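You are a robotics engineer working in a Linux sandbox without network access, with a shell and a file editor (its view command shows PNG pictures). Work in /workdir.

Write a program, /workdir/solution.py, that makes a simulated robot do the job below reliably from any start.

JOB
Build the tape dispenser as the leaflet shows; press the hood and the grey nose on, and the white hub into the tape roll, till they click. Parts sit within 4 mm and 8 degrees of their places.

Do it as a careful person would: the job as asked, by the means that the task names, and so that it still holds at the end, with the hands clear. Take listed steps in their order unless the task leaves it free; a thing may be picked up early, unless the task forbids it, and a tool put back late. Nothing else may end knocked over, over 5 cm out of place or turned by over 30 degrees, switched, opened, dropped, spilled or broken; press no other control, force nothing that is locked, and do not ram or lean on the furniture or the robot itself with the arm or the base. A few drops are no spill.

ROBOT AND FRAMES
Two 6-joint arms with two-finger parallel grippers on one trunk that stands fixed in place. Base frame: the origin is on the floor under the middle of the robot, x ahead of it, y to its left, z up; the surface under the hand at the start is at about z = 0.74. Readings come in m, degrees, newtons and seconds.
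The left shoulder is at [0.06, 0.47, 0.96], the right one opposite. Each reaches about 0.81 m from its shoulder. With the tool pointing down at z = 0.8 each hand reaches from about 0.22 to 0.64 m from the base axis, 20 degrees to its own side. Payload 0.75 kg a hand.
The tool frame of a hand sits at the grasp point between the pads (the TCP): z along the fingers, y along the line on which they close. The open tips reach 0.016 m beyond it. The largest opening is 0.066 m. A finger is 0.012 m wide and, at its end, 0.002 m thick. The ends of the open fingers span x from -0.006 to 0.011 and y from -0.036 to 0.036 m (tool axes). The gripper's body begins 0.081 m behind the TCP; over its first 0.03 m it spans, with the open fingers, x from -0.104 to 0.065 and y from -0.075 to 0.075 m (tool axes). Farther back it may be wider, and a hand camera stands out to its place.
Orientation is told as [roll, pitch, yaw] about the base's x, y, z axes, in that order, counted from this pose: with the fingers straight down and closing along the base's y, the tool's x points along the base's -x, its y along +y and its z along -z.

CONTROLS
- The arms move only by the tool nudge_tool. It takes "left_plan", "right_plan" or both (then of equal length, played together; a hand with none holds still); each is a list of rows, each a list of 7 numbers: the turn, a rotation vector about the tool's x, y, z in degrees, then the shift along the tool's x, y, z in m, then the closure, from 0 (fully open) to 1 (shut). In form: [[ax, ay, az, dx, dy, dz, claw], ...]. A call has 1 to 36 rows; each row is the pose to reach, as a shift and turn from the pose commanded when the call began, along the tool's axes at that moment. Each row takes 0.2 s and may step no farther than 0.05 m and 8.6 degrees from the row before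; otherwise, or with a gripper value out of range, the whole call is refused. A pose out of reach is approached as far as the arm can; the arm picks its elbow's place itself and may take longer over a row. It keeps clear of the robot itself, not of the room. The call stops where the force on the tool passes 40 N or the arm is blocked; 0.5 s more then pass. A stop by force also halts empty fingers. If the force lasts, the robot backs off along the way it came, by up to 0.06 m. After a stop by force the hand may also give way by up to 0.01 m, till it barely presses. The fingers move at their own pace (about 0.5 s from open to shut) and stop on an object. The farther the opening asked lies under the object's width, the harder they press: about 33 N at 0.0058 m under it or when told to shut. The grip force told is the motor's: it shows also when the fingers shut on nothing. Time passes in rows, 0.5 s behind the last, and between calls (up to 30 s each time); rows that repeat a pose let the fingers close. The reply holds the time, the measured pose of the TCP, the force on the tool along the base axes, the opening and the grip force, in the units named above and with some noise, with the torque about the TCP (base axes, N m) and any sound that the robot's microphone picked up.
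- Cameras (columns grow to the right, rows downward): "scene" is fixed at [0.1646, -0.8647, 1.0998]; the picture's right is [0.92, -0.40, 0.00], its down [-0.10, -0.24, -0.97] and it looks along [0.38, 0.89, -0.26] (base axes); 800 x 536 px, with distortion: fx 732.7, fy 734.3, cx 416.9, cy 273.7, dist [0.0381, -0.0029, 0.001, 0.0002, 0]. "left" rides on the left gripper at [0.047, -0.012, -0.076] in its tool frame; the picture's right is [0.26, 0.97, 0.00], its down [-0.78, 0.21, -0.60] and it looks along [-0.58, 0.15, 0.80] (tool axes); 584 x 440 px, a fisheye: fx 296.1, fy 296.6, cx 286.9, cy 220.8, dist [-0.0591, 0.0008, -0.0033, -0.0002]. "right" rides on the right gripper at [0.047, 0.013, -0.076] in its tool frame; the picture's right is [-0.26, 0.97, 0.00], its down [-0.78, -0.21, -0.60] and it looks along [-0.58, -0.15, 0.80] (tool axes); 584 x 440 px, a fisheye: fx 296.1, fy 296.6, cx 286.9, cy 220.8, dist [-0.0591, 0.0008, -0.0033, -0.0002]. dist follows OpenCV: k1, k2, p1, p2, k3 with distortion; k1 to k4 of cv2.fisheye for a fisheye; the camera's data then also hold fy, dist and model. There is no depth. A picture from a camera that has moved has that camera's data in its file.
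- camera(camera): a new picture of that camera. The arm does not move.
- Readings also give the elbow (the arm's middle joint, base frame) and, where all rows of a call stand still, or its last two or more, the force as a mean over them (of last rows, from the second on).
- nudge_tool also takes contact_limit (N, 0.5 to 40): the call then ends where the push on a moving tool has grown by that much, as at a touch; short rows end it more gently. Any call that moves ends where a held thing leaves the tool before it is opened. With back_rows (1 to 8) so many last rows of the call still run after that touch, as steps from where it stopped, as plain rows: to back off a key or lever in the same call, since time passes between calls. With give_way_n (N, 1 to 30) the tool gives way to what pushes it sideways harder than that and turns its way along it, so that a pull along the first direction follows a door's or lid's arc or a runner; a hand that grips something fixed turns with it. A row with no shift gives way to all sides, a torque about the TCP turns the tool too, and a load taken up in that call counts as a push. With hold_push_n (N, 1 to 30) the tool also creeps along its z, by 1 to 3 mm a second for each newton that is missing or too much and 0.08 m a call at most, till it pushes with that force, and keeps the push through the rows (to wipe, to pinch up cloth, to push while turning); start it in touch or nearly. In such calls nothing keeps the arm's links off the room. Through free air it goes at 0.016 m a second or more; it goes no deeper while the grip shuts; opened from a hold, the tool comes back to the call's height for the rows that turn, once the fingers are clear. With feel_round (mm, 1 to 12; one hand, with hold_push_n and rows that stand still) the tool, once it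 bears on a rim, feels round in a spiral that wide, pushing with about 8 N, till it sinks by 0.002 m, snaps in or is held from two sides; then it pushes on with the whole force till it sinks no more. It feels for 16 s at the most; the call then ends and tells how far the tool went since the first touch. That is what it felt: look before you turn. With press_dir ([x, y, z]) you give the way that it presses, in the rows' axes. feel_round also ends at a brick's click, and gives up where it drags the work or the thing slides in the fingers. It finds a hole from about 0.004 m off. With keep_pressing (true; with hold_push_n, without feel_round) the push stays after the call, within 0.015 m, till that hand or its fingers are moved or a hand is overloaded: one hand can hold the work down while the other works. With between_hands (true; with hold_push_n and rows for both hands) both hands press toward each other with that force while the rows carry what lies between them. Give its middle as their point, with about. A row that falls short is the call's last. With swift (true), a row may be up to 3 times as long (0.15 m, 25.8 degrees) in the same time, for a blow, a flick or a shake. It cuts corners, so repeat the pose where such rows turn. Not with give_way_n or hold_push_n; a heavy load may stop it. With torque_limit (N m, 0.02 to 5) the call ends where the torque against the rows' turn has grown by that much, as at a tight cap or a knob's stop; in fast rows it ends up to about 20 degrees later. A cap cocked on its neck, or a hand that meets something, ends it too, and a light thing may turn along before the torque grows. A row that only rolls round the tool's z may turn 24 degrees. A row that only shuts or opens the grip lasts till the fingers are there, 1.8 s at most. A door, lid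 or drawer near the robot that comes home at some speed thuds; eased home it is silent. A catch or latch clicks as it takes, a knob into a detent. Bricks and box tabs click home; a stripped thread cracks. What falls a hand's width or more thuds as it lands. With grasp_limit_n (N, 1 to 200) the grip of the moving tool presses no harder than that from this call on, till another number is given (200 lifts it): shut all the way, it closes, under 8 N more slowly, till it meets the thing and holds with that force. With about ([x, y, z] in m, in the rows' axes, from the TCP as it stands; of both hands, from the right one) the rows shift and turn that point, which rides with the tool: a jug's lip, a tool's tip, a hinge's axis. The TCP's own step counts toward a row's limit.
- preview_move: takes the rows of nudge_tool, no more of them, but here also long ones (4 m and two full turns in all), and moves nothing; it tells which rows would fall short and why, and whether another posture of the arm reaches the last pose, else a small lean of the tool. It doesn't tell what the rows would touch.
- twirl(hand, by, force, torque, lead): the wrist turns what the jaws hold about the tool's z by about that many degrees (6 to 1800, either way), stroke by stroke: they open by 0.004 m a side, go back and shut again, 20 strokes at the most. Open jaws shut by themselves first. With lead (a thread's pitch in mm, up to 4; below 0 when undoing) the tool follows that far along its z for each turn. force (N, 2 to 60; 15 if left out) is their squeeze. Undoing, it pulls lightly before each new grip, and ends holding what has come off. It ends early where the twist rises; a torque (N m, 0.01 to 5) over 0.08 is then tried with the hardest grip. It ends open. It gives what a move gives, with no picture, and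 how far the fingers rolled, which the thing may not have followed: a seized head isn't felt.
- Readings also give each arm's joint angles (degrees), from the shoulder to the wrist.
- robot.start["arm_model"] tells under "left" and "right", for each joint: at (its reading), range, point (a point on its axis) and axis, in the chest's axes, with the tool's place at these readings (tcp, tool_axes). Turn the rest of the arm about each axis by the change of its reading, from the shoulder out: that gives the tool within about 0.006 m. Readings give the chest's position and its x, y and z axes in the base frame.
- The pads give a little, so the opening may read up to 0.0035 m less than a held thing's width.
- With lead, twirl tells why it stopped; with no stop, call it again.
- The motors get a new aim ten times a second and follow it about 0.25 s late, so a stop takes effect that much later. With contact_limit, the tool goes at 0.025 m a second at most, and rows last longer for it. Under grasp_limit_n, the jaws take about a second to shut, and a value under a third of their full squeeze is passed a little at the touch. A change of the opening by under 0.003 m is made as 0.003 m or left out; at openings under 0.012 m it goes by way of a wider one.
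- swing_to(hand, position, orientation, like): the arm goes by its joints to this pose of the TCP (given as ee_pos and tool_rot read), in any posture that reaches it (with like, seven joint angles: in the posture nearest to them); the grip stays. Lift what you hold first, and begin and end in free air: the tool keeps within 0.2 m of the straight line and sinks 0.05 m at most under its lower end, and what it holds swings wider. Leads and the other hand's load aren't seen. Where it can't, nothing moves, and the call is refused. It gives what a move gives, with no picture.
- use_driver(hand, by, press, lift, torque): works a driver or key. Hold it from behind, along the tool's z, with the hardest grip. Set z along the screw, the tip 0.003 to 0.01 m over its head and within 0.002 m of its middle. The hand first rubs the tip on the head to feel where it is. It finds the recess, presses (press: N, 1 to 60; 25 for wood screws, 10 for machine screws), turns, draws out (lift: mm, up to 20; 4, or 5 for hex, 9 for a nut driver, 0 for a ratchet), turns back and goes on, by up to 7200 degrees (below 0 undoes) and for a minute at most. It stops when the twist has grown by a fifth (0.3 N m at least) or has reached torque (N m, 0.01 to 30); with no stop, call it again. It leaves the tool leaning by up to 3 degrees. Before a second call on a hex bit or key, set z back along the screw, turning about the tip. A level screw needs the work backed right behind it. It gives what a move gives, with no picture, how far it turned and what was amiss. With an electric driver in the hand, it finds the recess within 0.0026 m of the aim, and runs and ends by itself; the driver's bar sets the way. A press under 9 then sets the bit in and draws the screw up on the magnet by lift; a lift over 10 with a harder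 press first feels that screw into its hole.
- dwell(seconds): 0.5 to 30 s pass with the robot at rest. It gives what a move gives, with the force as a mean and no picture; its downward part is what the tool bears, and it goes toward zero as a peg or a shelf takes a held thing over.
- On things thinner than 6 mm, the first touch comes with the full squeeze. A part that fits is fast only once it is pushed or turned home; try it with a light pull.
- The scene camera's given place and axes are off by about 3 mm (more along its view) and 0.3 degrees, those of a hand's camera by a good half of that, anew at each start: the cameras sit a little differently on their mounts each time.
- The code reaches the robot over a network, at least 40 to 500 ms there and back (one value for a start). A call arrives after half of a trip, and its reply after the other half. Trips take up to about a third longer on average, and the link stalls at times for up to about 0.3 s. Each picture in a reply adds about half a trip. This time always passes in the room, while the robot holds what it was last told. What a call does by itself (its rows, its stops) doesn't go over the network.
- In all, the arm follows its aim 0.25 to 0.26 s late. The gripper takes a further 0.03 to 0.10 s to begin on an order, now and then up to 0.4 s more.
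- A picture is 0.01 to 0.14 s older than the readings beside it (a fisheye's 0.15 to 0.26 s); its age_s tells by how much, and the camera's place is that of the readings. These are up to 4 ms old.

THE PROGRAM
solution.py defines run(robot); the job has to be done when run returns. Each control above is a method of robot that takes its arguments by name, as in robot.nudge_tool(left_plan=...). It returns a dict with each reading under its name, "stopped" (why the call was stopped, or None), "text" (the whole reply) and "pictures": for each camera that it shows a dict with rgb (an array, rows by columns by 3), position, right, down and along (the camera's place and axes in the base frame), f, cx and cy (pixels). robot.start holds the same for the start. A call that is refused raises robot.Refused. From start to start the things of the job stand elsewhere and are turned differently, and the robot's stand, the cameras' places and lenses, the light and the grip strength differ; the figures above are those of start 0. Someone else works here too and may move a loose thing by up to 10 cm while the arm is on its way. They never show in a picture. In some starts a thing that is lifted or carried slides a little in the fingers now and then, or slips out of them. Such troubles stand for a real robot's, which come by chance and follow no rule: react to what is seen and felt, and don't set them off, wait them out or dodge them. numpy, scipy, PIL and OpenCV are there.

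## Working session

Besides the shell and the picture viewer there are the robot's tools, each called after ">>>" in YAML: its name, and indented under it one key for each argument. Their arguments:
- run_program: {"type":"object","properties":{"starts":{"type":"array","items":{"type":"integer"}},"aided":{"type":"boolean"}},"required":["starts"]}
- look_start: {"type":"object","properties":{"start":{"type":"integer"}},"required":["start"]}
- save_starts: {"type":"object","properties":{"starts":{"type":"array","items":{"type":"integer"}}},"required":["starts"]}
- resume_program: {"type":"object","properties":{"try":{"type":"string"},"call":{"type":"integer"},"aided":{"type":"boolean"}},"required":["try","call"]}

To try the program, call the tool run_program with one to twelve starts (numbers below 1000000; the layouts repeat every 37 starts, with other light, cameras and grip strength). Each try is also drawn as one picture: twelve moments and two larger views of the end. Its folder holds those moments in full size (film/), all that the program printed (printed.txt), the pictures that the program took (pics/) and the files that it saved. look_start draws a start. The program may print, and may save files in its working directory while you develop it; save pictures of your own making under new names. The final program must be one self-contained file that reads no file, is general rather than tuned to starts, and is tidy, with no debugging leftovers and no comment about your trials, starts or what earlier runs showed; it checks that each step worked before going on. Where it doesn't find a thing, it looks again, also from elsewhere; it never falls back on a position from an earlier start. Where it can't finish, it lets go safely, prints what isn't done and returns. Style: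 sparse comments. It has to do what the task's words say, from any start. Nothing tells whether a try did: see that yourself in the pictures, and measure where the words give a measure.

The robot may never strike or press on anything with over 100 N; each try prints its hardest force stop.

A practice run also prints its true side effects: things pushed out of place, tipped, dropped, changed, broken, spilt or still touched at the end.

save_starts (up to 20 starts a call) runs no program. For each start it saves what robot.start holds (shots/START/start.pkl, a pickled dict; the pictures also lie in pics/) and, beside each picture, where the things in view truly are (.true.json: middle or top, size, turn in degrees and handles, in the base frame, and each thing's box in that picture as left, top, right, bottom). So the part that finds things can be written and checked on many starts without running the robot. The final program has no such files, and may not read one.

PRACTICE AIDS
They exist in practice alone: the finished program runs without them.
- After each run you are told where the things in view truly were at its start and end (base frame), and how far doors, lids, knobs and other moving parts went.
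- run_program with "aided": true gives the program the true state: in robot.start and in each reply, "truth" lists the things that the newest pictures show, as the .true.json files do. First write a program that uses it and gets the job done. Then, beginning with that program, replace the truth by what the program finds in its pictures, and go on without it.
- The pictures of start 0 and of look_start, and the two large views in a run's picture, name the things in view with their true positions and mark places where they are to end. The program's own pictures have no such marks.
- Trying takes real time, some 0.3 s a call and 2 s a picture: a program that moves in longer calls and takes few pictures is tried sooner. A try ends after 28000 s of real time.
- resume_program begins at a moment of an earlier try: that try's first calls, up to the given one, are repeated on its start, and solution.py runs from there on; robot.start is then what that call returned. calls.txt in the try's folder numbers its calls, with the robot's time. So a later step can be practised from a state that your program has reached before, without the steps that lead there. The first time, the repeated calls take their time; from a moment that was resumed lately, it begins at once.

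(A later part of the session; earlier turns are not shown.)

```bash
cd /workdir && cat src/d_kin.py src/e_arm.py src/f_parts.py
```

```text
# ---------------------------------------------------------------- the arms' geometry

DOWN = np.diag([-1.0, 1.0, -1.0])


def about_y(a):
    c, s = np.cos(a), np.sin(a)
    return np.array([[c, 0, s], [0, 1, 0], [-s, 0, c]])


def about_z(a):
    c, s = np.cos(a), np.sin(a)
    return np.array([[c, -s, 0], [s, c, 0], [0, 0, 1]])


def read_pose(reply, side):
    return pose(reply[side + "_ee_pos"], Rotation.from_euler("xyz", reply[side + "_tool_rot"], degrees=True).as_matrix() @ DOWN)


class Chain:
    """Waist, shoulder, elbow and a three-joint wrist, in the base frame."""

    def __init__(self, model, chest):
        joints = [0, 1, 3, 4, 5, 6]
        point = np.array(model["point"])[joints]
        self.signs = np.where(np.arange(6) % 3 == 0, np.sign(model["axis"][0][2]), 1.0)
        self.signs[5] = self.signs[0]
        self.low, self.high = np.sort(np.array(model["range"])[joints] * self.signs[:, None] * DEG, 1).T
        self.shoulder = point[1] + np.round(chest, 3)
        upper = point[2] - point[1]
        self.upper, self.fore, self.hand = (np.linalg.norm(v) for v in (upper, point[4] - point[2], model["tcp"] - point[4]))
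        waist = model["at"][0] * self.signs[0] * DEG
        self.crook = np.arctan2(upper @ about_z(waist)[:, 0], upper[2]) - model["at"][1] * DEG

    def links(self, q):
        """The tool's pose, and each joint's place and axis."""
        R0 = about_z(q[0])
        elbow = self.shoulder + R0 @ about_y(q[1] + self.crook)[:, 2] * self.upper
        R2 = R0 @ about_y(q[1] + q[2])
        wrist = elbow + R2[:, 2] * self.fore
        R4 = R2 @ about_z(q[3]) @ about_y(q[4])
        tool = pose(wrist + R4[:, 2] * self.hand, R4 @ about_z(q[5]))
        return (tool, np.array([self.shoulder, self.shoulder, elbow, wrist, wrist, wrist]),
                np.array([Z, R0[:, 1], R0[:, 1], R2[:, 2], R4[:, 1], R4[:, 2]]))

    def tool(self, q):
        return self.links(q)[0]

    def jacobian(self, q, point=None):
        tool, places, axes = self.links(q)
        return np.vstack([np.cross(axes, (tool[:3, 3] if point is None else point) - places).T, axes.T])

    def solve(self, T):
        """Joint angles for one pose or many, with the wrist bent forward; NaN out of reach."""
        x, y, z = np.moveaxis(T[..., :3, 3] - T[..., :3, 2] * self.hand - self.shoulder, -1, 0)
        bend = (x * x + y * y + z * z - self.upper ** 2 - self.fore ** 2) / (2 * self.upper * self.fore)
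        bend = np.arccos(np.where(np.abs(bend) < 1, bend, np.nan))
        lean = np.arctan2(np.hypot(x, y), z) - np.arctan2(self.fore * np.sin(bend), self.upper + self.fore * np.cos(bend))
        waist = np.arctan2(y, x)
        c, s, cw, sw = (f(a)[..., None] for a in (lean + bend, waist) for f in (np.cos, np.sin))
        outward, across = cw * T[..., 0, :3] + sw * T[..., 1, :3], cw * T[..., 1, :3] - sw * T[..., 0, :3]
        under, along = c * outward - s * T[..., 2, :3], s * outward + c * T[..., 2, :3]
        return np.stack([waist, lean - self.crook, bend + self.crook, np.arctan2(across[..., 2], under[..., 2]),
                         np.arccos(np.clip(along[..., 2], -1, 1)), np.arctan2(along[..., 1], -along[..., 0])], -1)

    def slack(self, q):
        """The least angle that is left to a joint's stop."""
        return np.minimum(q - self.low, self.high - q).min(-1)


# ---------------------------------------------------------------- moving an arm

FULL_GAP = 0.066
LONGEST_SPAN = 0.596
# How far each joint trails its aim (degrees) when it last went down or up in angle,
# by: 1, the elbow's reach, the wrist's reach, the lever of the tool about the joint. A load adds its sag per N m.
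LAG = np.array([[(-0.17, 0, 0, 0), (-1.25, -3.76, -0.79, -0.33), (-0.13, 3.85, -3.85, 1.08), (-0.2, 0, 0, -2.6), (-0.22, 0, 0, -1.1), (-0.28, 0, 0, 0)],
                [(0.17, 0, 0, 0), (0.19, -2.09, 1.45, -1.39), (0.69, 1.33, -1.33, -0.74), (0.2, 0, 0, -2.6), (0.36, 0, 0, -1.1), (0.28, 0, 0, 0)]]) * DEG
SAG = np.array([(0, -0.5, -0.1, -2, -1.7, 0), (0, -0.2, -0.1, -1.6, -1.2, 0)]) * DEG
STIFFNESS = np.array([45, 265, 227, 50, 37, 10])
JOINTS = np.arange(6)
WOBBLE = np.array([0.1, 0.12, 0.15, 0.25, 0.25, 0.3]) * DEG


class Trouble(Exception):
    """A step went wrong in a way that a new attempt may mend."""


class Arm:
    """One arm. Its pictures teach it how far its joints truly stand from their readings."""

    def __init__(self, robot, side, origin):
        start = robot.start
        self.robot, self.side, self.to_work = robot, side, inv(origin)
        self.chain = Chain(start["arm_model"][side], start["chest position"])
        self.q = self.chain.solve(read_pose(start, side))
        self.way, self.bias, self.claw = np.ones(6, int), np.zeros((2, 6)), 0.0
        # The error: lasting and passing offsets of the joints, and a shift of the whole arm.
        self.error = np.zeros(15)
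        self.doubt = np.diag(np.r_[np.array([1, 1.2, 1.5, 3, 2.5, 3.5]) * DEG, WOBBLE, np.full(3, 6 * MM)] ** 2)
        self.take_readings(start)
        self.aim, self.adrift = self.q.copy(), False
        self.lens = View(start["pictures"][side])
        self.told_mount = self.mount = inv(read_pose(start, side)) @ self.lens.told
        self.held, self.balance, self.heard = None, WOOD_TINT, ""

    def take_readings(self, reply):
        q = self.chain.solve(read_pose(reply, self.side))
        rough = np.array(reply[self.side + "_joint angles"])[[0, 1, 3, 4, 5, 6]] * self.chain.signs * DEG
        q = q if np.abs(q - rough).max() < 2 * DEG else rough
        keep = np.exp(-np.abs(q - self.q).sum() / (80 * DEG) - 0.01)
        fade = np.r_[np.ones(6), np.full(6, keep), np.ones(3)]
        self.error *= fade
        self.doubt = self.doubt * np.outer(fade, fade) + np.diag(np.r_[np.zeros(6), (1 - keep ** 2) * WOBBLE ** 2, np.full(3, 0.15 * MM) ** 2])
        self.q, self.gap = q, reply[self.side + "_finger_gap"]
        self.force = self.to_work[:3, :3] @ reply.get(self.side + "_mean force", reply[self.side + "_contact_force"])

    def tool_at(self, q):
        """Where the tool truly is, in the work frame, at these readings."""
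        return self.to_work @ shifted(self.chain.tool(q + self.error[:6] + self.error[6:12]), self.error[12:])

    @property
    def tool(self):
        return self.tool_at(self.q)

    def solve(self, T):
        return self.chain.solve(pose(-self.error[12:]) @ inv(self.to_work) @ T) - self.error[:6] - self.error[6:12]

    def strain(self, T):
        """How awkward one pose of the tool or each of many is; infinite where it can't be had."""
        q = self.solve(T)
        span = (self.chain.upper + self.chain.fore) * np.cos((q[..., 2] - self.chain.crook) / 2)
        slack, tilt = self.chain.slack(q), np.arccos(np.clip(-T[..., 2, 2], -1, 1))
        excess = np.stack([(span - 0.53) / 0.04, (0.33 - span) / 0.05, (40 * DEG - q[..., 4]) / (15 * DEG),
                           (20 * DEG - slack) / (10 * DEG), (np.abs(q[..., 3]) - 80 * DEG) / (30 * DEG), tilt / (70 * DEG)])
        lowest = (T[..., 2, :3] @ HAND_CORNERS.T).min(-1) + T[..., 2, 3]
        able = (span < LONGEST_SPAN) & (span > 0.24) & (q[..., 4] > 17 * DEG) & (slack > 6 * DEG) & (lowest > TABLE_LEVEL + 6 * MM)
        return np.where(able, (np.maximum(excess, 0) ** 2).sum(0), np.inf)

    def sensitivity(self):
        J = self.chain.jacobian(self.q + self.error[:6])
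        return np.kron(np.eye(2), self.to_work[:3, :3]) @ np.c_[J, J, np.eye(6, 3)]

    def tool_doubt(self):
        H = self.sensitivity()
        return H @ self.doubt @ H.T

    def learn(self, tool, cov):
        """Takes in a measured pose of the tool."""
        before, doubt = self.error, self.doubt
        for _ in range(3):
            H = self.sensitivity()
            gain = doubt @ H.T @ np.linalg.inv(H @ doubt @ H.T + cov)
            self.error = before + gain @ (difference(tool, self.tool, self.tool[:3, 3]) + H @ (self.error - before))
        self.doubt = doubt - gain @ H @ doubt

    def lag(self, q, way):
        tool, places, axes = self.chain.links(q)
        elbow, wrist = np.hypot(*(places[2:4] - places[0]).T[:2])
        levers = (np.cross(tool[:3, 3] - places, -Z) * axes).sum(1)
        model, sag = LAG[way, JOINTS], SAG[way, JOINTS] * (self.held.kind.load if self.held else 0)
        elbow *= np.sign((places[2] - places[0]) @ about_z(q[0])[:, 0])
        return model[:, :3] @ [1, elbow, wrist] + (model[:, 3] + sag) * levers + self.bias[way, JOINTS]

    def send(self, aims, gap=None, **options):
        """Plays joint aims as rows. Tells whether all of them ran."""
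        self.claw = self.claw if gap is None else float(np.clip(1 - gap / FULL_GAP, 0, 1))
        rows, last = [], self.aim
        for aim in aims:
            step = difference(self.chain.tool(aim), self.chain.tool(last), self.chain.tool(last)[:3, 3])
            parts = int(max(np.linalg.norm(step[:3]) / 0.047, np.linalg.norm(step[3:]) / (8.2 * DEG))) + 1
            rows += [last + (aim - last) * (k + 1) / parts for k in range(parts)]
            last = aim
        while rows:
            back = inv(self.chain.tool(self.aim))
            steps = list(itertools.takewhile(lambda T: np.trace(T[:3, :3]) > -0.7, (back @ self.chain.tool(aim) for aim in rows[:36])))
            plan = [[*(rotvec(T) / DEG).tolist(), *T[:3, 3].tolist(), self.claw] for T in steps]
            reply = self.robot.nudge_tool(**{self.side + "_plan": plan}, **options)
            self.aim, rows = rows[len(plan) - 1], rows[len(plan):]
            self.take_readings(reply)
            self.heard += str(reply.get("heard", ""))
            if reply["stopped"] or any("out of reach" in key for key in reply):
                self.aim, self.adrift = self.q.copy(), True
                return False
        return True

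    def aims_along(self, points):
        """Aims that take the joints through the points in spite of their friction, and each joint's last run."""
        aims, aim, anchor, run = [], self.aim, self.q.copy(), np.zeros(6)
        for q in points:
            onward = (q > anchor) == self.way
            moving = (np.abs(q - anchor) > 0.06 * DEG) | (onward & (run > 0))
            run = np.where(moving, run * onward + np.abs(q - anchor), run)
            self.way = np.where(moving, q > anchor, self.way).astype(int)
            aim, anchor = np.where(moving, q + self.lag(q, self.way), aim), np.where(moving, q, anchor)
            aims.append(aim)
        return aims, run

    def rows_through(self, points, speed):
        """Points a row apart along a line of joint angles, slowing down at its end."""
        points = np.array(points)
        poses = [self.chain.tool(q) for q in points]
        steps = np.array([difference(b, a, a[:3, 3]) for a, b in zip(poses, poses[1:])])
        turned = np.maximum(np.linalg.norm(steps[:, 3:], axis=1), np.abs(np.diff(points, axis=0)).max(1))
        along = np.r_[0, np.cumsum(np.maximum(np.linalg.norm(steps[:, :3], axis=1), 0.27 * turned) + 1e-9)]
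        pace = np.ones(max(1, int(np.ceil(along[-1] / (0.2 * speed)))) + 2 * (speed > 0.05))
        if speed > 0.05:
            pace[0], pace[-2:] = 0.6, (0.6, 0.25)
        marks = np.cumsum(pace) / pace.sum() * along[-1]
        return list(np.array([np.interp(marks, along, points[:, j]) for j in JOINTS]).T)

    def play(self, rows, free=True, gap=None):
        """Moves through joint angles a row apart. In free air it learns from what it falls short."""
        aims, run = self.aims_along(rows)
        if not self.send(aims, gap):
            raise Trouble(f"the {self.side} arm was stopped on its way")
        self.last_miss = difference(self.tool, self.tool_at(rows[-1]), self.tool[:3, 3])  # DEV
        MOVES.append(dict(side=self.side, goal=rows[-1], q=self.q, aim=self.aim, way=self.way, run=run, free=free, adrift=self.adrift, held=self.held and self.held.name, speed=0.025 if len(rows) > 1 and np.abs(rows[-1] - rows[-2]).max() > 0.8 * np.abs(rows[-2] - rows[-3 % len(rows)]).max() else 0.1, bias=self.bias.copy()))  # DEV
        if free:
            miss = np.clip(rows[-1] - self.q, -1.5 * DEG, 1.5 * DEG) * (run > 0.25 * DEG)
            self.bias[self.way, JOINTS] += 0.55 * miss
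            self.bias[1 - self.way, JOINTS] += 0.15 * miss

    def follow(self, points, speed=0.18, free=True, gap=None):
        self.play(self.rows_through([self.q, *points], speed), free, gap)

    def line(self, start, end):
        """Joint angles along a straight line of the tool."""
        step = difference(end, start, start[:3, 3])
        count = int(max(np.linalg.norm(step[:3]) / 0.012, np.linalg.norm(step[3:]) / (5 * DEG))) + 1
        points = self.solve(np.array([blend(start, end, k / count) for k in range(count + 1)]))
        if not (self.chain.slack(points).min() > DEG and np.abs(np.diff(points, axis=0)).max() < 40 * DEG):
            raise Trouble(f"the {self.side} arm can't reach that far")
        return list(points[1:])

    def glide(self, T, speed=0.04, free=True):
        self.follow(self.line(self.tool, T), speed, free)

    def approach(self, T, out, distance=0.016):
        """Comes slowly to a pose, each joint from its own side, so that friction acts alike every time."""
        goal, near, far = (self.solve(shifted(T, out * d)) for d in (0, 0.4 * distance, distance))
        if not self.chain.slack(np.array([goal, far])).min() > DEG:
            raise Trouble(f"the {self.side} arm can't reach that far")
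        side = np.where(far - goal > 1.2 * WOBBLE, 1, -1)
        far, near = (goal + side * np.maximum(np.abs(q - goal), least * WOBBLE) for q, least in ((far, 3.5), (near, 0.8)))
        self.play(self.rows_through([self.q, far], 0.04) + [far] + self.rows_through([far, near, goal], 0.025))

    def press(self, limit):
        """Presses straight down, harder and harder, till something clicks. Each joint takes its share, so that nothing is pushed aside."""
        rest, force = self.aim, 0.0
        bend = self.chain.jacobian(self.q)[2] / -STIFFNESS
        while not self.heard and self.force[2] < limit and force < 2.5 * limit:
            force += 3.5
            ran = self.send([rest + bend * force] * 2)
            trace('  press', force, self.force, (self.tool[:3, 3] * 1e3), self.heard)  # DEV
            if not ran:
                return
        self.send([(self.aim + rest) / 2, rest])

    def feel_round(self, force, width):
        down = -self.tool[2, :3]
        self.send([self.aim] * 3, hold_push_n=force, press_dir=down.tolist(), feel_round=width)
        self.aim, self.adrift = self.q + self.lag(self.q, self.way), True

    def swing(self, q):
        """Goes through free air by the robot's own joint move, which also makes the aim known again."""
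        T = self.chain.tool(q)
        angles = Rotation.from_matrix(T[:3, :3] @ DOWN).as_euler("xyz", degrees=True)
        like = np.insert(q * self.chain.signs / DEG, 2, 0)
        reply = self.robot.swing_to(hand=self.side, position=T[:3, 3].tolist(), orientation=angles.tolist(), like=like.tolist())
        self.way, self.q = np.where(np.abs(q - self.aim) > DEG, q > self.q, self.way).astype(int), q
        self.take_readings(reply)
        self.aim, self.adrift = q, bool(reply["stopped"])

    def anchor(self):
        """Makes the aim known again after a stop."""
        if self.adrift:
            with contextlib.suppress(self.robot.Refused):
                self.swing(self.aim)

    def set_gap(self, gap, **options):
        self.send([self.aim] * 3, gap, **options)

    def picture(self):
        view = View(self.robot.camera(camera=self.side)["pictures"][self.side])
        return self.place_view(view)

    def place_view(self, view):
        """Gives a picture of the hand's camera its place in the work frame."""
        q = self.chain.solve(view.told @ inv(self.told_mount))
        self.q = q if np.abs(q - self.q).max() < 5 * DEG else self.q
        view.pose, view.balance = self.tool @ self.mount, self.balance
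        view.hiding = fingers(self.gap, inv(self.mount))
        if self.held:
            view.hiding.append((self.held.shape, inv(self.mount) @ self.held.grip))
        return view


# ---------------------------------------------------------------- parts and grasps

TIP = np.array([4.2, 0, 16.2]) * MM
FINGER_POINTS = [np.vstack([(P := f.solids[0].surface(3))[P[:, 2] > -8 * MM], f.solids[0].surface(7), f.solids[1].surface(12)]) for f in FINGERS]
BODY_POINTS = np.vstack([s.surface(16) for s in HAND.solids])
QUARTER_X, QUARTER_Y, HALF_X, HALF_Y, HALF_Z = (rot(axis * a * DEG) for axis, a in ((X, 90), (Y, 90), (X, 180), (Y, 180), (Z, 180)))
UPRIGHT = np.eye(3)
LOOKALIKES = [UPRIGHT, QUARTER_X, QUARTER_Y, QUARTER_Y.T, rot(Z * 90 * DEG), HALF_X, HALF_Y]


def finger_points(gap):
    return np.vstack([P + Y * sign * gap / 2 for P, sign in zip(FINGER_POINTS, SIGNS)])


def spins(axis, step):
    return [rot(axis * a * DEG) for a in range(0, 360, step)]


class Grasp:
    """The tool's pose in a part's frame. The finger tips reach so many mm past the spot."""

    def __init__(self, spot, closing, approach, width, past, cost=0.0):
        R = np.array([np.cross(closing, approach), closing, approach]).T
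        self.tool = pose((np.array(spot) + approach * past) * MM - R @ TIP, R)
        self.width = self.least = width * MM
        self.cost, self.turn = cost, None

    def moved_to(self, tool):
        other = copy.copy(self)
        other.tool = tool
        return other

    def askew(self, axis, angle, shape):
        """The same grasp with the hand turned about an axis through the part, so that the pads meet it at an angle."""
        other = self.moved_to(pose(R=rot(axis * angle)) @ self.tool)
        other.width, other.least = np.ptp(shape.points @ other.tool[:3, 1]), self.width
        other.cost, other.turn = self.cost + 2 + (angle / (12 * DEG)) ** 2, axis * angle
        return other

    def opening(self, room=14):
        return min(self.width + room * MM, FULL_GAP)


def across(closing, width, spots, pasts=((6, 0),), cost=0.0, step=10):
    """Grasps on two parallel faces, from all round."""
    first = np.roll(closing, 1)
    return [Grasp(spot, sign * closing, R @ first, width, past, cost + more)
            for spot in spots for past, more in pasts for R in spins(closing, step) for sign in SIGNS]


def round_rod(axis, width, spot, past, leans, step):
    """Grasps on a rod, leaning by so many degrees from its axis."""
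    first = np.roll(axis, 1)
    return [Grasp(spot, R @ first, -rot(R @ first * lean * DEG) @ axis, width, past, cost) for R in spins(axis, step) for lean, cost in leans]


class Kind:
    """A shape with its grasps, the turns that leave it the same, and the ways in which it can lie."""

    def __init__(self, shape, paint, grasps, same, rests, stands=0, axis=None, load=0.0):
        self.shape, self.paint, self.same, self.rests, self.stands, self.axis = shape, paint, same, rests, rests[:stands], axis
        self.load = load
        self.grasps = [g for g in grasps if shape.distance(apply(g.tool, finger_points(g.width + 4 * MM)), 2 * MM).min() > 0.5 * MM]
        self.middle = (shape.points.min(0) + shape.points.max(0)) / 2
        self.radius = np.linalg.norm(shape.points - self.middle, axis=1).max()

    def lying(self, R, x, y, floor):
        """Its pose with its middle over a place, turned by R and resting on a level floor."""
        place = np.array([x, y, 0]) - R @ self.middle
        place[2] = floor - (self.shape.points @ R[2]).min()
        return pose(place, R)

    def spun_like(self, T, other):
        """A round part's pose, turned about its axis to be nearest to another."""
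        if self.axis is None:
            return T
        a, b = np.roll(self.axis, 1), np.roll(self.axis, 2)
        R = T[:3, :3].T @ other[:3, :3]
        return T @ pose(R=rot(self.axis * np.arctan2(b @ R @ a - a @ R @ b, a @ R @ a + b @ R @ b)))


def kinds():
    either = ((6, 0), (2.5, 0.7))
    axle = round_rod(Z, 5.8, (0, 0, 21), 5, [(0, 0), (12, 0.3), (-12, 0.3), (24, 1), (-24, 1)], 20)
    rim = [Grasp(R @ (33, 0, 1.3), sign * Z, -R @ X, 16.6, 6) for R in spins(Z, 10) for sign in SIGNS]
    return dict(
        base=Kind(BASE, BLUE, [], [UPRIGHT], []),
        weight=Kind(WEIGHT, IRON, across(X, 40, [(0, 0, 9), (0, 0, -9)]) + across(Y, 24, [(0, 0, 9), (0, 0, -9)], cost=0.3) + across(Z, 36, [(0, 0, 0)], cost=0.3),
                    [UPRIGHT, HALF_X, HALF_Y, HALF_Z], [(UPRIGHT, 180), (QUARTER_X, 180), (QUARTER_Y, 180)], 2, load=2.6),
        hood=Kind(HOOD, BLUE, across(X, 48, [(0, 0, 14)]) + across(X, 48, [(0, -12, 14), (0, 12, 14)], cost=0.8),
                  [UPRIGHT], [(UPRIGHT, 360)], 1),
        nose=Kind(NOSE, GREY, across(X, 25, [(0, 0, 2)], either) + across(Y, 17, [(0, 0, 2)], either, cost=0.3) + across(Z, 25, [(0, 0, 0)], either, cost=1),
                  [UPRIGHT, HALF_Z], [(QUARTER_X, 360), (UPRIGHT, 180), (QUARTER_Y, 360), (HALF_X, 180)], 2),
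        roller=Kind(ROLLER, YELLOW, round_rod(X, 14, (0, 0, 0), 4, [(a, abs(a - 90) / 60) for a in range(40, 141, 10)], 15),
                    [R @ flip for R in spins(X, 15) for flip in (UPRIGHT, HALF_Z)], [(UPRIGHT, 180)], axis=X),
        plate=Kind(PLATE, BLUE, across(X, 6, [(0, 0, 14)]) + across(X, 6, [(0, y, 12) for y in (-14, 14)], cost=0.4)
                   + across(X, 6, [(0, y, 0) for y in (-26, 26)], cost=1.2), [UPRIGHT, HALF_Z], [(QUARTER_Y, 360)]),
        hub=Kind(HUB, WHITE, axle, spins(Z, 20), [], axis=Z),
        roll=Kind(ROLL, TAPE, [], spins(Z, 20), [(UPRIGHT, 1)], axis=Z),
        wheel=Kind(WHEEL, WHITE, axle + rim, spins(Z, 10), [], axis=Z, load=0.8))


class Part:
    """Its pose in the work frame is None while unknown. Its grip is its pose in the tool that holds it."""

    def __init__(self, name, kind, place=None):
        self.name, self.kind, self.shape, self.pose = name, kind, kind.shape, place
        self.grip = self.grasp = self.seat = None
        self.sure, self.failed = place is not None, []

    @property
    def middle(self):
        return apply(self.pose, self.kind.middle)


class Seat:
    """A part's place on its host. The part comes from above, over the last mm of depth with so many mm of play."""

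    def __init__(self, host, place, depth, play, clicks=False):
        self.host, self.place, self.depth, self.play, self.clicks = host, place, depth * MM, play * MM, clicks

    def goals(self, part):
        return [self.host.pose @ self.place @ pose(R=R) for R in part.kind.same]

    def miss(self, part, place):
        """How far a pose of the part lies from here, as a step."""
        goal = min(self.goals(part), key=lambda T: -np.trace(T[:3, :3].T @ place[:3, :3]))
        goal = part.kind.spun_like(goal, place)
        return difference(place, goal, apply(goal, part.kind.middle))
```

```bash
cd /workdir && cat src/g_bench.py
```

```text
# ---------------------------------------------------------------- the bench: where things are

GOOD_FIT = 0.45
GROUND = [(TABLE_TOP, HERE), (BOARD, HERE), (HOLDERS, HERE)]


def peaks(scores, places, apart, count):
    """Indices of the best scores whose places lie apart."""
    chosen, scores = [], np.array(scores, float)
    while len(chosen) < count and np.isfinite(scores.max()):
        chosen.append(scores.argmax())
        scores[np.linalg.norm(places - places[chosen[-1]], axis=1) < apart] = -np.inf
    return chosen


def nearest(P, things, within):
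    """The least distance from points to the things, up to a limit."""
    best = within
    for shape, T in things:
        local = apply(inv(T), P)
        local = local[np.all((local > shape.low - best) & (local < shape.high + best), axis=1)]
        if len(local):
            best = min(best, shape.distance(local, max(best, MM)).min())
    return best


def floor_at(P):
    return np.where(BOARD.solids[0].distance(np.c_[P[:, :2], np.full(len(P), -4 * MM)]) < 0, 0, TABLE_LEVEL)


def hover_height(shape, T):
    """How far the shape is above the board and the table."""
    P = apply(T, np.vstack([shape.points, shape.edges[::2, :3]]))
    return np.minimum(BOARD.solids[0].distance(P), P[:, 2] - TABLE_LEVEL).min()


def resting(kind, R, place):
    T = kind.lying(R, *place[:2], 0)
    for _ in range(3):
        T = shifted(T, -Z * hover_height(kind.shape, T))
    return T


def leans_at(place, radius):
    """The turns by which a thing may lean at a place, as it lies over the board's edge."""
    beyond = np.abs(place[:2] - (-0.04, 0)) - (0.14, 0.32)
    k = beyond.argmax()
    outward = np.eye(3)[k] * np.sign(place[k])
    return [UPRIGHT] + [rot(np.cross(Z, outward) * np.arcsin(min(0.45, 7.5 * MM / radius)))] * int(-6 * MM < beyond[k] < radius)


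def seam_clarity(T, views):
    """How plainly the views show the line between the nose's cap and its socket, from 0 to 1."""
    z, along = np.arange(-1.5, 8.6, 0.25), np.linspace(-0.7, 0.7, 11)[:, None]
    total, weights = 0.0, 0.3
    for view, out in itertools.product(views, (X, -X, Y, -Y)):
        P = apply(T, ((out + along * np.cross(Z, out)) * (12.5, 8.5, 0) + z[:, None, None] * Z) * MM)
        uv, sight = view.pixels(P), view.pose[:3, 3] - P[20, 5]
        facing = unit(sight) @ T[:3, :3] @ out
        if facing > 0.3 and view.covers(uv).all() and (view.meets(uv[20], [])[2] == ANY).all():
            profile = tints(view.sample(uv))[..., 0].mean(1)
            ripple = np.abs(profile - gaussian_filter1d(profile, 4))[14:27].max()
            weight = facing * min(1.0, view.focal[0] / np.linalg.norm(sight) / 2000) ** 2
            total, weights = total + weight * ripple ** 2 / (ripple ** 2 + 0.02 ** 2), weights + weight
    return total / weights


def level(T, height=0.0):
    return pose(np.r_[T[:2, 3], height], about_z(np.arctan2(T[1, 0], T[0, 0])))


class Bench:
    def __init__(self, robot):
        self.robot, self.kinds = robot, kinds()
        k = self.kinds
        self.weights, self.hood, self.nose = [Part("weight", k["weight"]) for _ in range(2)], Part("hood", k["hood"]), Part("nose", k["nose"])
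        self.roller = Part("roller", k["roller"], at(-120, -65.3, 11))
        self.plates = [Part("side plate", k["plate"], at(x, 220, 43)) for x in (-14, 34)]
        self.hub, self.roll = Part("hub", k["hub"], at(-115, 70, 29)), Part("tape roll", k["roll"], at(-115, 210, 30))
        self.base = Part("base", k["base"], HERE)
        self.parts = [self.base, *self.weights, self.hood, self.nose, self.roller, *self.plates, self.hub, self.roll]
        self.built, self.leaflet, self.arms, self.furniture = [self.base], None, [], []
        self.table_edge = -0.25
        self.marks = painted_points(self.things(), -Z, (-210, -350, 0), (130, 350, 0), 30)

    def things(self, *without):
        """All that is known to stand on the table, beginning with what is built."""
        parts = self.built + [p for p in self.parts if p not in self.built]
        return [(p.shape, p.pose) for p in parts if p.pose is not None and p.grip is None and p not in without] + GROUND

    def clutter(self, but=None):
        """What may be in the way of a view or a hand, besides the things."""
        found = list(self.furniture)
        for arm in self.arms:
            if arm is not but:
                found += [(HAND, arm.tool), *fingers(arm.gap, arm.tool)] + ([(arm.held.shape, arm.tool @ arm.held.grip)] if arm.held else [])
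        return found

    def find_board(self, scene):
        """The work frame in the robot's frame, or None."""
        poses = flat_poses((330, 680, 10), (-250, 260, 10), (-20, 21, 4), 749)
        scene.pose = scene.told
        for k in peaks(scene.colour_match(*self.marks, poses), poses[:, :3, 3], 0.03, 3):
            scene.pose = inv(poses[k]) @ scene.told
            scene.set_balance(self.things())
            fit = Fit([scene], self.things(), [], spread((12, 12, 2), (0.3, 0.3, 3)), np.zeros(3), rounds=4)
            if fit.quality > GOOD_FIT:
                scene.pose = inv(fit.move) @ scene.pose
                return level(poses[k] @ fit.move, poses[k][2, 3])
        return None

    def find_leaflet(self, views):
        marks = painted_points([(LEAFLET, HERE)], X, (0, -210, 0), (0, 20, 100), 50)
        poses = flat_poses((90, 300, 8), (-250, 260, 8), (-30, 31, 5), -9)
        fits = []
        for k in peaks(sum(v.colour_match(*marks, poses) for v in views), poses[:, :3, 3], 0.025, 5):
            fit = Fit(views, [(LEAFLET, poses[k])], self.things(), spread(12 * ON_A_LEVEL[:3], 5 * ON_A_LEVEL[3:]), apply(poses[k], -0.1 * Y), rounds=4)
            fits.append((fit.quality, k, fit.move @ poses[k]))
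            if fit.quality > 0.62:
                break
        quality, _, place = max(fits)
        self.leaflet = place if quality > GOOD_FIT else None
        return self.leaflet is not None

    def locate(self, arm, view):
        """Finds from the things in a hand's picture where its camera truly is. Tells whether it could."""
        things, others, tcp = self.things(), self.clutter(arm), arm.tool[:3, 3]
        view.set_balance(things)
        guess, doubt = view.pose, 3 * arm.tool_doubt() + spread(1, 0.2)
        fit = Fit([view], things, others, doubt, tcp, rounds=4 if doubt[3, 3] > DEG ** 2 else 3, loose=len(self.built))
        if fit.quality < 0.55:
            draws = np.random.default_rng(0).multivariate_normal(np.zeros(6), doubt + spread(4, 1), 1500)
            moves = np.array([motion(step, tcp) for step in draws])
            view.pose = inv(moves[view.colour_match(*self.marks, moves).argmax()]) @ guess
            second = Fit([view], things, others, spread(5, 1.5), tcp, rounds=4, loose=len(self.built))
            fit, view.pose = (second, view.pose) if second.quality > fit.quality + 0.08 else (fit, guess)
        view.located = fit.quality > GOOD_FIT and fit.count > 60
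        if view.located:
            view.pose = inv(fit.move) @ view.pose
            view.set_balance(things)
            for part in self.built:
                part.pose = level(fit.slide) @ part.pose
            arm.learn(view.pose @ inv(arm.mount), fit.cov + spread(0.15, 0.04))
            arm.balance = view.balance
        view.others, view.fit = others, fit
        return view.located

    def look(self, arm):
        view = arm.picture()
        self.locate(arm, view)
        return view

    def align_camera(self, arm, views):
        """Corrects the camera's place on the hand by where the open fingers show."""
        poses = [v.pose for v in views]
        for view in views:
            view.pose, view.hiding = arm.told_mount, []
        fit = Fit(views, fingers(FULL_GAP), [], spread(1.8, 0.18), arm.told_mount[:3, 3])
        if fit.quality > 0.3:
            arm.mount = inv(fit.move) @ arm.told_mount
        for view, T in zip(views, poses):
            view.pose, view.hiding = T, fingers(FULL_GAP, inv(arm.mount))

    def fit_part(self, part, place, views, cov, rounds=3):
        fit = Fit(views, [(part.shape, place)], self.things(part) + self.furniture, cov, apply(place, part.kind.middle), step=2.5, rounds=rounds)
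        fit.pose = part.kind.spun_like(fit.move @ place, place)
        return fit

    def fit_grip(self, arm, view, shift, turn):
        """Measures how the held part sits in the fingers: within so many mm and degrees as before, or slid. Gives the fit's quality."""
        part, tool = arm.held, view.pose @ inv(arm.mount)
        axes, place, view.hiding = np.kron(np.eye(2), tool[:3, :3]), tool @ part.grip, view.hiding[:2]
        fit, slid = (Fit([view], [(part.shape, place)], self.things() + view.others, axes @ cov @ axes.T, apply(tool, TIP), 2.5, rounds)
                     for cov, rounds in ((spread(shift, turn), 3), (spread((4, 1, 4), (4, 12, 4)), 4)))
        fit = slid if slid.quality > fit.quality + 0.06 else fit
        trace('  grip', round(fit.quality, 2), fit.count, 'SLID' * (fit is slid), fmt(difference(inv(tool) @ fit.move @ place, part.grip, TIP)), 'loc', round(view.fit.quality, 2), 'gap', arm.gap)  # DEV
        if fit.quality > 0.3:
            part.grip = part.kind.spun_like(inv(tool) @ fit.move @ place, part.grip)
        view.hiding = view.hiding + [(part.shape, inv(arm.mount) @ part.grip)]
        return fit.quality

    def lay_flat(self, part, fit, views):
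        """Fits again on the level floor, if the part lies on it."""
        kind, R, middle = part.kind, fit.pose[:3, :3], apply(fit.pose, part.kind.middle)
        up = R @ (np.sign(R[2]) * (np.abs(R[2]) == np.abs(R[2]).max()))
        flat = resting(kind, rot(unit(np.cross(up, Z)) * angle_between(up, Z)) @ R, middle)
        props = [thing for thing in self.things(part) if thing[0] not in (BOARD, TABLE_TOP)]
        may_lean = len(leans_at(middle, kind.radius)) > 1 or nearest(apply(fit.pose, part.shape.edges[:, :3]), props, 2 * MM) < 2 * MM
        if angle_between(up, Z) > (7 if may_lean else 16) * DEG or abs(apply(flat, kind.middle)[2] - middle[2]) > 4 * MM:
            return fit
        second = self.fit_part(part, flat, views, spread((2, 2, 0.5), 3 * ON_A_LEVEL[3:]), 2)
        return second if second.quality > fit.quality - (0.035 if may_lean else 0.25) else fit

    def floor_grid(self, step):
        """Places on the table, so many mm apart, and the number of their rows."""
        xs, ys = np.arange(max(-290, self.table_edge / MM), 200, step) * MM, np.arange(-450, 420, step) * MM
        return np.stack(np.meshgrid(xs, ys, [0], indexing="ij"), -1).reshape(-1, 3), len(xs)

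    def sight(self, view, P):
        """How well a view shows each of some places on the table, from 0 to 1."""
        uv = view.pixels(P)
        distance, inside = np.linalg.norm(P - view.pose[:3, 3], axis=1), view.covers(uv, 20)
        inside[inside] = view.meets(uv[inside], self.things() + view.others)[0] > distance[inside] - 0.03
        return inside * view.sharpness(distance)

    def suspects(self, part, views, count):
        """Places at which several views show something of the part's colour that is not yet known."""
        P, rows = self.floor_grid(4)
        thick = np.ptp(part.shape.points, axis=0).min()
        P[:, 2] = floor_at(P) + 0.55 * min(thick, 0.026)
        total, weight = np.zeros(len(P)), np.full(len(P), 0.3)
        for view in views:
            bare, odd, tint = view.strangeness(self.things(part) + view.others)
            uv = view.pixels(P)
            seen = view.sample((uv - 1) / 3, bare) * view.covers(uv, 8)
            like = view.sample((uv - 1) / 3, (odd * looks_like(tint, part.kind.paint)).astype(np.float32))
            total, weight = total + seen * np.sqrt(like), weight + seen
        score = cv2.GaussianBlur(((total / weight) ** 2).reshape(rows, -1), (0, 0), part.kind.radius / (14 * MM)).ravel()
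        return [P[k] for k in peaks(np.where(score > 0.15, score, -np.inf), P, 1.4 * part.kind.radius, count)]

    def identify(self, part, place, views):
        """The best fit of the part near a place, over the ways in which it can lie. None if the views don't show the place."""
        kind, things = part.kind, self.things(part) + self.furniture
        views = [v for v in views if v.covers(v.pixels(place), 8) and v.meets(v.pixels(place[None]), v.others)[2][0] == ANY]
        views = sorted(views, key=lambda v: np.linalg.norm(v.pose[:3, 3] - place) / v.focal[0])[:4]
        if not views:
            return None

        def unrest(*more):
            return sum(v.unrest(place, 1.25 * kind.radius, [*more, *things]) for v in views)

        def best(guesses, cov, rounds, count):
            fits = [self.fit_part(part, T, views, cov, rounds) for T in guesses]
            for fit in fits:
                fit.gain = 1 - unrest((part.shape, fit.pose)) / bare
                fit.score = fit.quality + fit.gain - min(0.3, 30 * max(0, abs(hover_height(part.shape, fit.pose)) - 1.5 * MM))
                fit.score += 0.5 * seam_clarity(fit.pose, views) if part is self.nose else 0
            return sorted(fits, key=lambda f: -f.score)[:count]

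        bare = unrest() + 1e-6
        guesses = [resting(kind, lean @ about_z(a * DEG) @ R, place) for R, period in kind.rests for a in range(0, period, 30)
                   for lean in leans_at(place, kind.radius)]
        fits = best(guesses, spread((5, 5, 2), (5, 5, 10)), 1, 5)
        fits = best([f.pose for f in fits], spread(3, 6), 3, 1)
        x, y, _ = apply(fits[0].pose, kind.middle)
        turned = [resting(kind, fits[0].pose[:3, :3] @ R, np.array([x, y, 0])) for R in LOOKALIKES]
        fit = max(fits + best(turned, spread(2.5, 5), 3, 1), key=lambda f: f.score)
        flat = self.lay_flat(part, fit, views)
        flat.gain, flat.score = fit.gain, fit.score
        return flat
```

```bash
cd /workdir && cat src/h_plan.py
```

```text
# ---------------------------------------------------------------- planning

SAFE = 0.02
HARDEST = 16
PARKED = {"left": pose((0.27, 0.47, 1.02), DOWN), "right": pose((0.27, -0.47, 1.02), DOWN)}


def arm_room(arm, q, things, cloud):
    """The room around the forearm and the points that ride with the tool."""
    tool = arm.tool_at(q)
    places = apply(arm.to_work, arm.chain.links(q)[1])
    bones = np.vstack([np.linspace(places[2], places[3], 9), np.linspace(places[3], tool[:3, 3], 7)[:2]])
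    return min(nearest(apply(tool, cloud), things, SAFE), nearest(bones, things, SAFE + 0.04) - 0.04)


class Planner:
    def __init__(self, bench):
        self.bench = bench

    def obstacles(self, arm, *without):
        return self.bench.things(*without) + self.bench.clutter(arm)

    def cloud(self, arm):
        load = [apply(arm.held.grip, arm.held.shape.edges[::6, :3])] if arm.held else []
        return np.vstack([BODY_POINTS, finger_points(arm.gap)[::3], *load])

    def path(self, arm, goal):
        """Joint angles to pass on the way to others: straight if that is clear, else over the top."""
        things, cloud, start = self.obstacles(arm), self.cloud(arm), arm.q
        ends = [(arm.tool_at(q)[:3, 3], arm_room(arm, q, things, cloud)) for q in (start, goal)]
        tried = []
        for lift, fold in ((0, 0), (5, 0), (10, 0), (16, 0), (14, 0.6), (24, 0.3), (30, 0.7), (45, 0.7)):
            raised = np.array([0, -lift * (1 + fold), lift * fold * 1.2, 0, 0, 0]) * DEG
            points = [start + raised, goal + raised, goal] if lift else [goal]
            worst = 0.0
            for a, b in zip([start, *points], points):
                for q in np.linspace(a, b, 2 + int(np.abs((b - a) * [1, 1, 0.8, 0.4, 0.4, 0.25]).sum() / (2.5 * DEG)))[1:]:
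                    here = arm.tool_at(q)[:3, 3]
                    need = min(SAFE, *(room - MM + 0.25 * np.linalg.norm(here - end) for end, room in ends))
                    worst = min(worst, arm_room(arm, q, things, cloud) - need + 1e-6)
                    if worst < -0.015:
                        break
            if worst == 0:
                return points
            tried.append((worst, -lift, points))
        worst, _, points = max(tried, key=lambda t: t[:2])
        if worst < -0.012:
            raise Trouble(f"there is no clear way for the {arm.side} arm")
        return points

    def travel(self, arm, T, speed=0.18, gap=None):
        goal = arm.solve(T)
        if not arm.chain.slack(goal) > DEG:
            raise Trouble(f"the {arm.side} arm can't reach that far")
        arm.anchor()
        for q in self.path(arm, goal):
            arm.follow([q], speed, gap=gap)

    def park(self, arm):
        place = arm.to_work @ PARKED[arm.side]
        if np.linalg.norm(arm.tool[:3, 3] - place[:3, 3]) > 0.06:
            self.travel(arm, place, 0.22)

    def opening(self, part, grasp):
        """How far the fingers can be open as they come to a part."""
        tool, things = part.pose @ grasp.tool, self.bench.things(part)
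        rooms = [nearest(apply(tool, finger_points(grasp.opening(room))), things, 4 * MM) + 0.3 * room * MM for room in (14, 11, 9)]
        return grasp.opening((14, 11, 9)[int(np.argmax(rooms))])

    def first_clear(self, arm, tools, costs):
        things, cloud = self.obstacles(arm), self.cloud(arm)
        for k in np.argsort(costs)[:60]:
            if np.isfinite(costs[k]) and arm_room(arm, arm.solve(tools[k]), things, cloud) > 0.9 * SAFE:
                return k
        return None

    def viewpoint(self, arm, target, distance, direction):
        """A clear pose of the tool from which its camera sees the target about along a direction, or None."""
        leans = [(0, 0)] + [(a, b) for a in (12, 24, 36, 48) for b in range(0, 360, 45)]
        direction, first = unit(direction), unit(np.cross(direction, Y + 0.01 * X))
        sights = [rot(rot(direction * bearing * DEG) @ first * lean * DEG) @ direction for lean, bearing in leans]
        tools = np.vstack([camera_poses(target - along * distance, along) for along in sights]) @ inv(arm.mount)
        costs = np.repeat([(lean / 25) ** 2 for lean, _ in leans], len(tools) // len(leans)) + arm.strain(tools)
        k = self.first_clear(arm, tools, costs + 0.3 * np.nan_to_num(np.abs(arm.solve(tools) - arm.q).sum(1)))
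        return None if k is None else tools[k]

    def lookout(self, arm, places, wanted):
        """The clear pose of the tool that shows most of the wanted places on the table, and how much."""
        lens, shoulder = arm.lens, apply(arm.to_work, arm.chain.shoulder)
        eyes = np.array([(x, y, 250) for x in (-190, -120, -50, 20) for y in range(-360, 330, 70)]) * MM
        cameras = np.vstack([camera_poses(eye, unit(unit((eye - shoulder) * (1, 1, 0)) * 0.3 - Z)) for eye in eyes])
        strain = arm.strain(cameras @ inv(arm.mount))
        cameras, strain = cameras[strain < 2], strain[strain < 2]
        lens.pose, lens.hiding = HERE, fingers(FULL_GAP, inv(arm.mount))
        grid = np.mgrid[:lens.size[1]:4, :lens.size[0]:4][::-1].transpose(1, 2, 0).astype(float)
        free = np.zeros(grid.shape[:2], np.float32)
        free[lens.covers(grid)] = lens.meets(grid[lens.covers(grid)], [])[2] == ANY
        seen_from = (places - cameras[:, None, :3, 3]) @ cameras[:, :3, :3]
        uv = lens.project(seen_from)
        shown = lens.sample(uv / 4, cv2.erode(free, np.ones((7, 7)))) * lens.covers(uv, 20) * lens.sharpness(np.linalg.norm(seen_from, axis=2))
        gains = shown @ wanted
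        k = self.first_clear(arm, cameras @ inv(arm.mount), -gains / (1 + 0.1 * strain))
        return (None, 0.0) if k is None else (cameras[k] @ inv(arm.mount), gains[k])


def camera_poses(eye, along):
    """Poses of a hand's camera, all round its line of sight, which passes a little above the finger tips."""
    right = unit(np.cross(along, Y + 0.01 * X))
    camera = pose(eye, np.array([right, np.cross(along, right), along]).T)
    return np.array([camera @ pose(R=R @ rot(X * -8 * DEG)) for R in spins(Z, 20)])


def way_out(tool):
    """The direction in which open fingers come to a part and leave it: between back and up."""
    up = Z - tool[:3, 1] * tool[2, 1]
    return unit(up - tool[:3, 2])


class Route:
    """The cheapest chain of holds that brings a part to one of its goals: at once, by setting it down, or by a hand-over."""

    def __init__(self, bench, part, goals, askew=False):
        self.bench, self.part, arms = bench, part, bench.arms
        self.checked, self.things = {}, bench.things(part) + bench.furniture
        self.cost, self.legs = np.inf, []
        holder = next((arm for arm in arms if arm.held is part), None)
        self.set_grasps(part.kind.grasps + ([part.grasp.moved_to(inv(part.grip))] if holder else self.turned_grasps() if askew else []))
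        own = np.array([grasp.cost for _, grasp in self.holds])
        special = np.tile(np.arange(len(self.grasps)) >= len(part.kind.grasps), len(arms))
        if holder:
            first = np.where(special & [arm is holder for arm, _ in self.holds], 0.0, np.inf)
        else:
            first = self.verified(np.array([part.pose]), 2.5 * MM)[0] + own
            first += [4 * sum(arm is a and np.abs(grasp.tool - g.tool).max() < 0.3 for a, g in part.failed) for arm, grasp in self.holds]
        if np.isfinite(first.min()):
            square = np.array([grasp.turn is None for _, grasp in self.holds])
            last = self.verified(np.array(goals), 0.8 * MM, square) + np.tile(self.poor_sight(np.array(goals)), len(arms))
            if np.isfinite(last.min()):
                self.search(first, last, goals, np.where(special, np.inf, own))

    def set_grasps(self, grasps):
        self.grasps, self.tools = grasps, np.array([grasp.tool for grasp in grasps])
        self.holds = [(arm, grasp) for arm in self.bench.arms for grasp in grasps]

    def turned_grasps(self):
        """Grasps that meet a part askew, for one that can't be reached squarely."""
        place, shape = self.part.pose, self.part.shape
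        self.set_grasps([g.askew(place[2, :3], a * DEG, shape) for g in self.part.kind.grasps for a in (-33, -24, -16, -8, 8, 16, 24, 33)
                         if abs(place[2, :3] @ g.tool[:3, 1]) < 0.45 and place[2, :3] @ g.tool[:3, 2] < -0.3])
        able = (self.strains(np.array([place]))[0].reshape(len(self.bench.arms), -1) < HARDEST).any(0)
        return [g for g, ok in zip(self.grasps, able) if ok and shape.distance(apply(g.tool, finger_points(g.opening(8))), 2 * MM).min() > MM]

    def poor_sight(self, goals):
        """A camera that looks straight down tells best how the part stands over its seat."""
        sight = (goals[:, None, 2, :3] * (self.tools[:, :3, :3] @ unit([-47, 0, 86]))).sum(-1)
        return 1.5 * (1 + sight)

    def strains(self, places, rise=0.035):
        """The cost of each hold with the part at each place."""
        tools = places[:, None] @ self.tools
        raised = tools.copy()
        raised[..., 2, 3] += rise
        tips = tools[..., 2, 3] + tools[..., 2, :3] @ TIP - np.abs(tools[..., 2, 1]) * np.array([g.opening(8) for g in self.grasps]) / 2
        under = np.where(tips < np.array([apply(T, self.part.shape.points)[:, 2].min() for T in places])[:, None] - 8 * MM, np.inf, 0)
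        return np.hstack([np.maximum(arm.strain(tools), arm.strain(raised)) + (under if rise else 0) for arm in self.bench.arms])

    def tightness(self, place, h, least):
        """The cost of having little room for a hold; infinite with less than the least."""
        arm, grasp = self.holds[h]
        tool = place @ grasp.tool
        key = (arm.side, least, round(grasp.width, 4), (np.rint(tool[:3] * (300, 300, 300, 2000)) + 0.0).tobytes())
        if key not in self.checked:
            cloud = np.vstack([finger_points(grasp.opening(9 if least > MM else 3)), finger_points(grasp.width)[::2]])
            rooms = [np.inf, np.inf]
            for back in (0, 0.015, 0.04):
                T = shifted(tool, way_out(tool) * back)
                q = arm.solve(T)
                rooms[0] = min(rooms[0], nearest(apply(T, cloud), self.things, 8 * MM))
                rooms[1] = min(rooms[1], arm_room(arm, q, self.things, BODY_POINTS) if rooms[0] > least and np.isfinite(q[1]) else 0)
                if rooms[1] < 8 * MM:
                    break
            self.checked[key] = np.inf if rooms[1] < 8 * MM else 2 * (1 - (rooms[0] - least) / (8 * MM - least)) ** 3 + (2 - 2 * rooms[1] / SAFE) ** 2
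        return self.checked[key]

    def verified(self, places, least, allowed=True):
        costs = np.where(allowed, self.strains(places), np.inf)
        for s, h in np.argwhere(costs < HARDEST):
            costs[s, h] += self.tightness(places[s], h, least)
        return np.where(costs < HARDEST, costs, np.inf)

    def set_down_places(self):
        kind = self.part.kind
        spots = np.array([(x, y, 0) for x in range(-150, 90, 15) for y in range(-290, 300, 15)]) * MM
        ring = np.c_[circle(2 * kind.radius, sides=12), np.full(12, 4 * MM)]
        things = [thing for thing in self.things if thing[0] not in (BOARD, TABLE_TOP)]
        spots = spots[np.all(np.abs(spots[:, :2] - (-0.04, 0)) < np.array([0.135, 0.315]) - kind.radius, axis=1)]
        rooms = np.array([nearest(np.vstack([spot + ring, spot + ring * (0.4, 0.4, 1)]), things, 0.04) for spot in spots])
        chosen = []
        for arm in self.bench.arms:
            reach = np.linalg.norm(spots - apply(arm.to_work, arm.chain.shoulder), axis=1)
            merit = np.where(rooms > 0.012, 5 * rooms - np.abs(reach - 0.5) - 0.2 * np.linalg.norm(spots - self.part.pose[:3, 3], axis=1), -np.inf)
            chosen += peaks(merit, spots, 0.07, 2)
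        return [kind.lying(about_z(a * DEG) @ R @ same, *spots[k, :2], 0) for k in set(chosen) for R, period in kind.stands
                for same in kind.same for a in range(0, period, 15)]

    def hand_over_places(self):
        rng = np.random.default_rng(0)
        middles = apply(self.bench.arms[0].to_work, rng.uniform((0.33, -0.1, 0.87), (0.47, 0.1, 0.96), (700, 3)))
        return [pose(p, R) for p, R in zip(middles, Rotation.from_quat(rng.normal(size=(700, 4))).as_matrix())]

    def hands_agree(self, h1, h2):
        g1, g2 = self.holds[h1][1], self.holds[h2][1]
        cloud = apply(inv(g1.tool) @ g2.tool, np.vstack([BODY_POINTS, finger_points(g2.opening())]))
        return nearest(cloud, fingers(g1.opening(8)), 0.01) > 0.008 and nearest(cloud, [(HAND, HERE)], 0.03) > 0.025

    def search(self, first, last, goals, own):
        closing = last.min(0)
        if (first + closing).min() < 5:
            h = (first + closing).argmin()
            self.cost, self.legs = (first + closing)[h], [(*self.holds[h], "seat", goals[last[:, h].argmin()])]
            return
        places = {"board": self.set_down_places(), "air": self.hand_over_places() if self.part.kind.radius > 0.04 else []}
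        costs = {how: self.strains(np.array(P), 0.035 * (how == "board")) for how, P in places.items() if P}
        side = np.array([arm.side for arm, _ in self.holds])
        tips, along = (np.tile(v, (len(self.bench.arms), 1)) for v in (self.tools[:, :3, :3] @ TIP + self.tools[:, :3, 3], self.tools[:, :3, 2]))
        pair = None if "air" not in costs else np.where((side[:, None] != side) & (along @ along.T < 0.3) & (np.linalg.norm(tips[:, None] - tips, axis=2) > 0.025), 1 + along @ along.T, np.inf)
        paid = set()
        for _ in range(300):
            levels, links = [first], []
            for _ in range(2):
                level, link = self.transfers(levels[-1], costs, pair)
                levels, links = levels + [level + own], links + [link]
            n, h = np.unravel_index((levels + closing).argmin(), (3, len(first)))
            total, legs, sound = levels[n][h] + closing[h], [(*self.holds[h], "seat", goals[last[:, h].argmin()])], True
            if not np.isfinite(total):
                return
            for link in links[:n][::-1]:
                how, s, before = link[h]
                for k in (before, h):
                    if (how, s, k) not in paid:
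                        paid.add((how, s, k))
                        extra = self.tightness(places[how][s], k, 2.5 * MM)
                        costs[how][s, k] += extra
                        sound &= extra < 1
                if how == "air" and not self.hands_agree(before, h):
                    pair[before, h], sound = np.inf, False
                h, legs = before, [(*self.holds[before], how, places[how][s])] + legs
            if sound:
                self.cost, self.legs = total, legs
                return

    @staticmethod
    def transfers(level, costs, pair):
        """The cost of getting to each hold by one more change of grip, and how."""
        best, link = np.full(len(level), np.inf), {}
        for how, C in costs.items():
            if how == "board":
                givers = (level + C).argmin(1)
                options = [(givers, (level + C).min(1)[:, None] + C + 3)]
            else:
                options = [(np.full(len(C), h), level[h] + C[:, h, None] + C + pair[h] + 4) for h in np.argsort(level)[:12] if np.isfinite(level[h])]
            for givers, table in options:
                stations, values = table.argmin(0), table.min(0)
                for h in np.flatnonzero(values < best):
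                    best[h], link[h] = values[h], (how, stations[h], givers[stations[h]])
        return best, link
```

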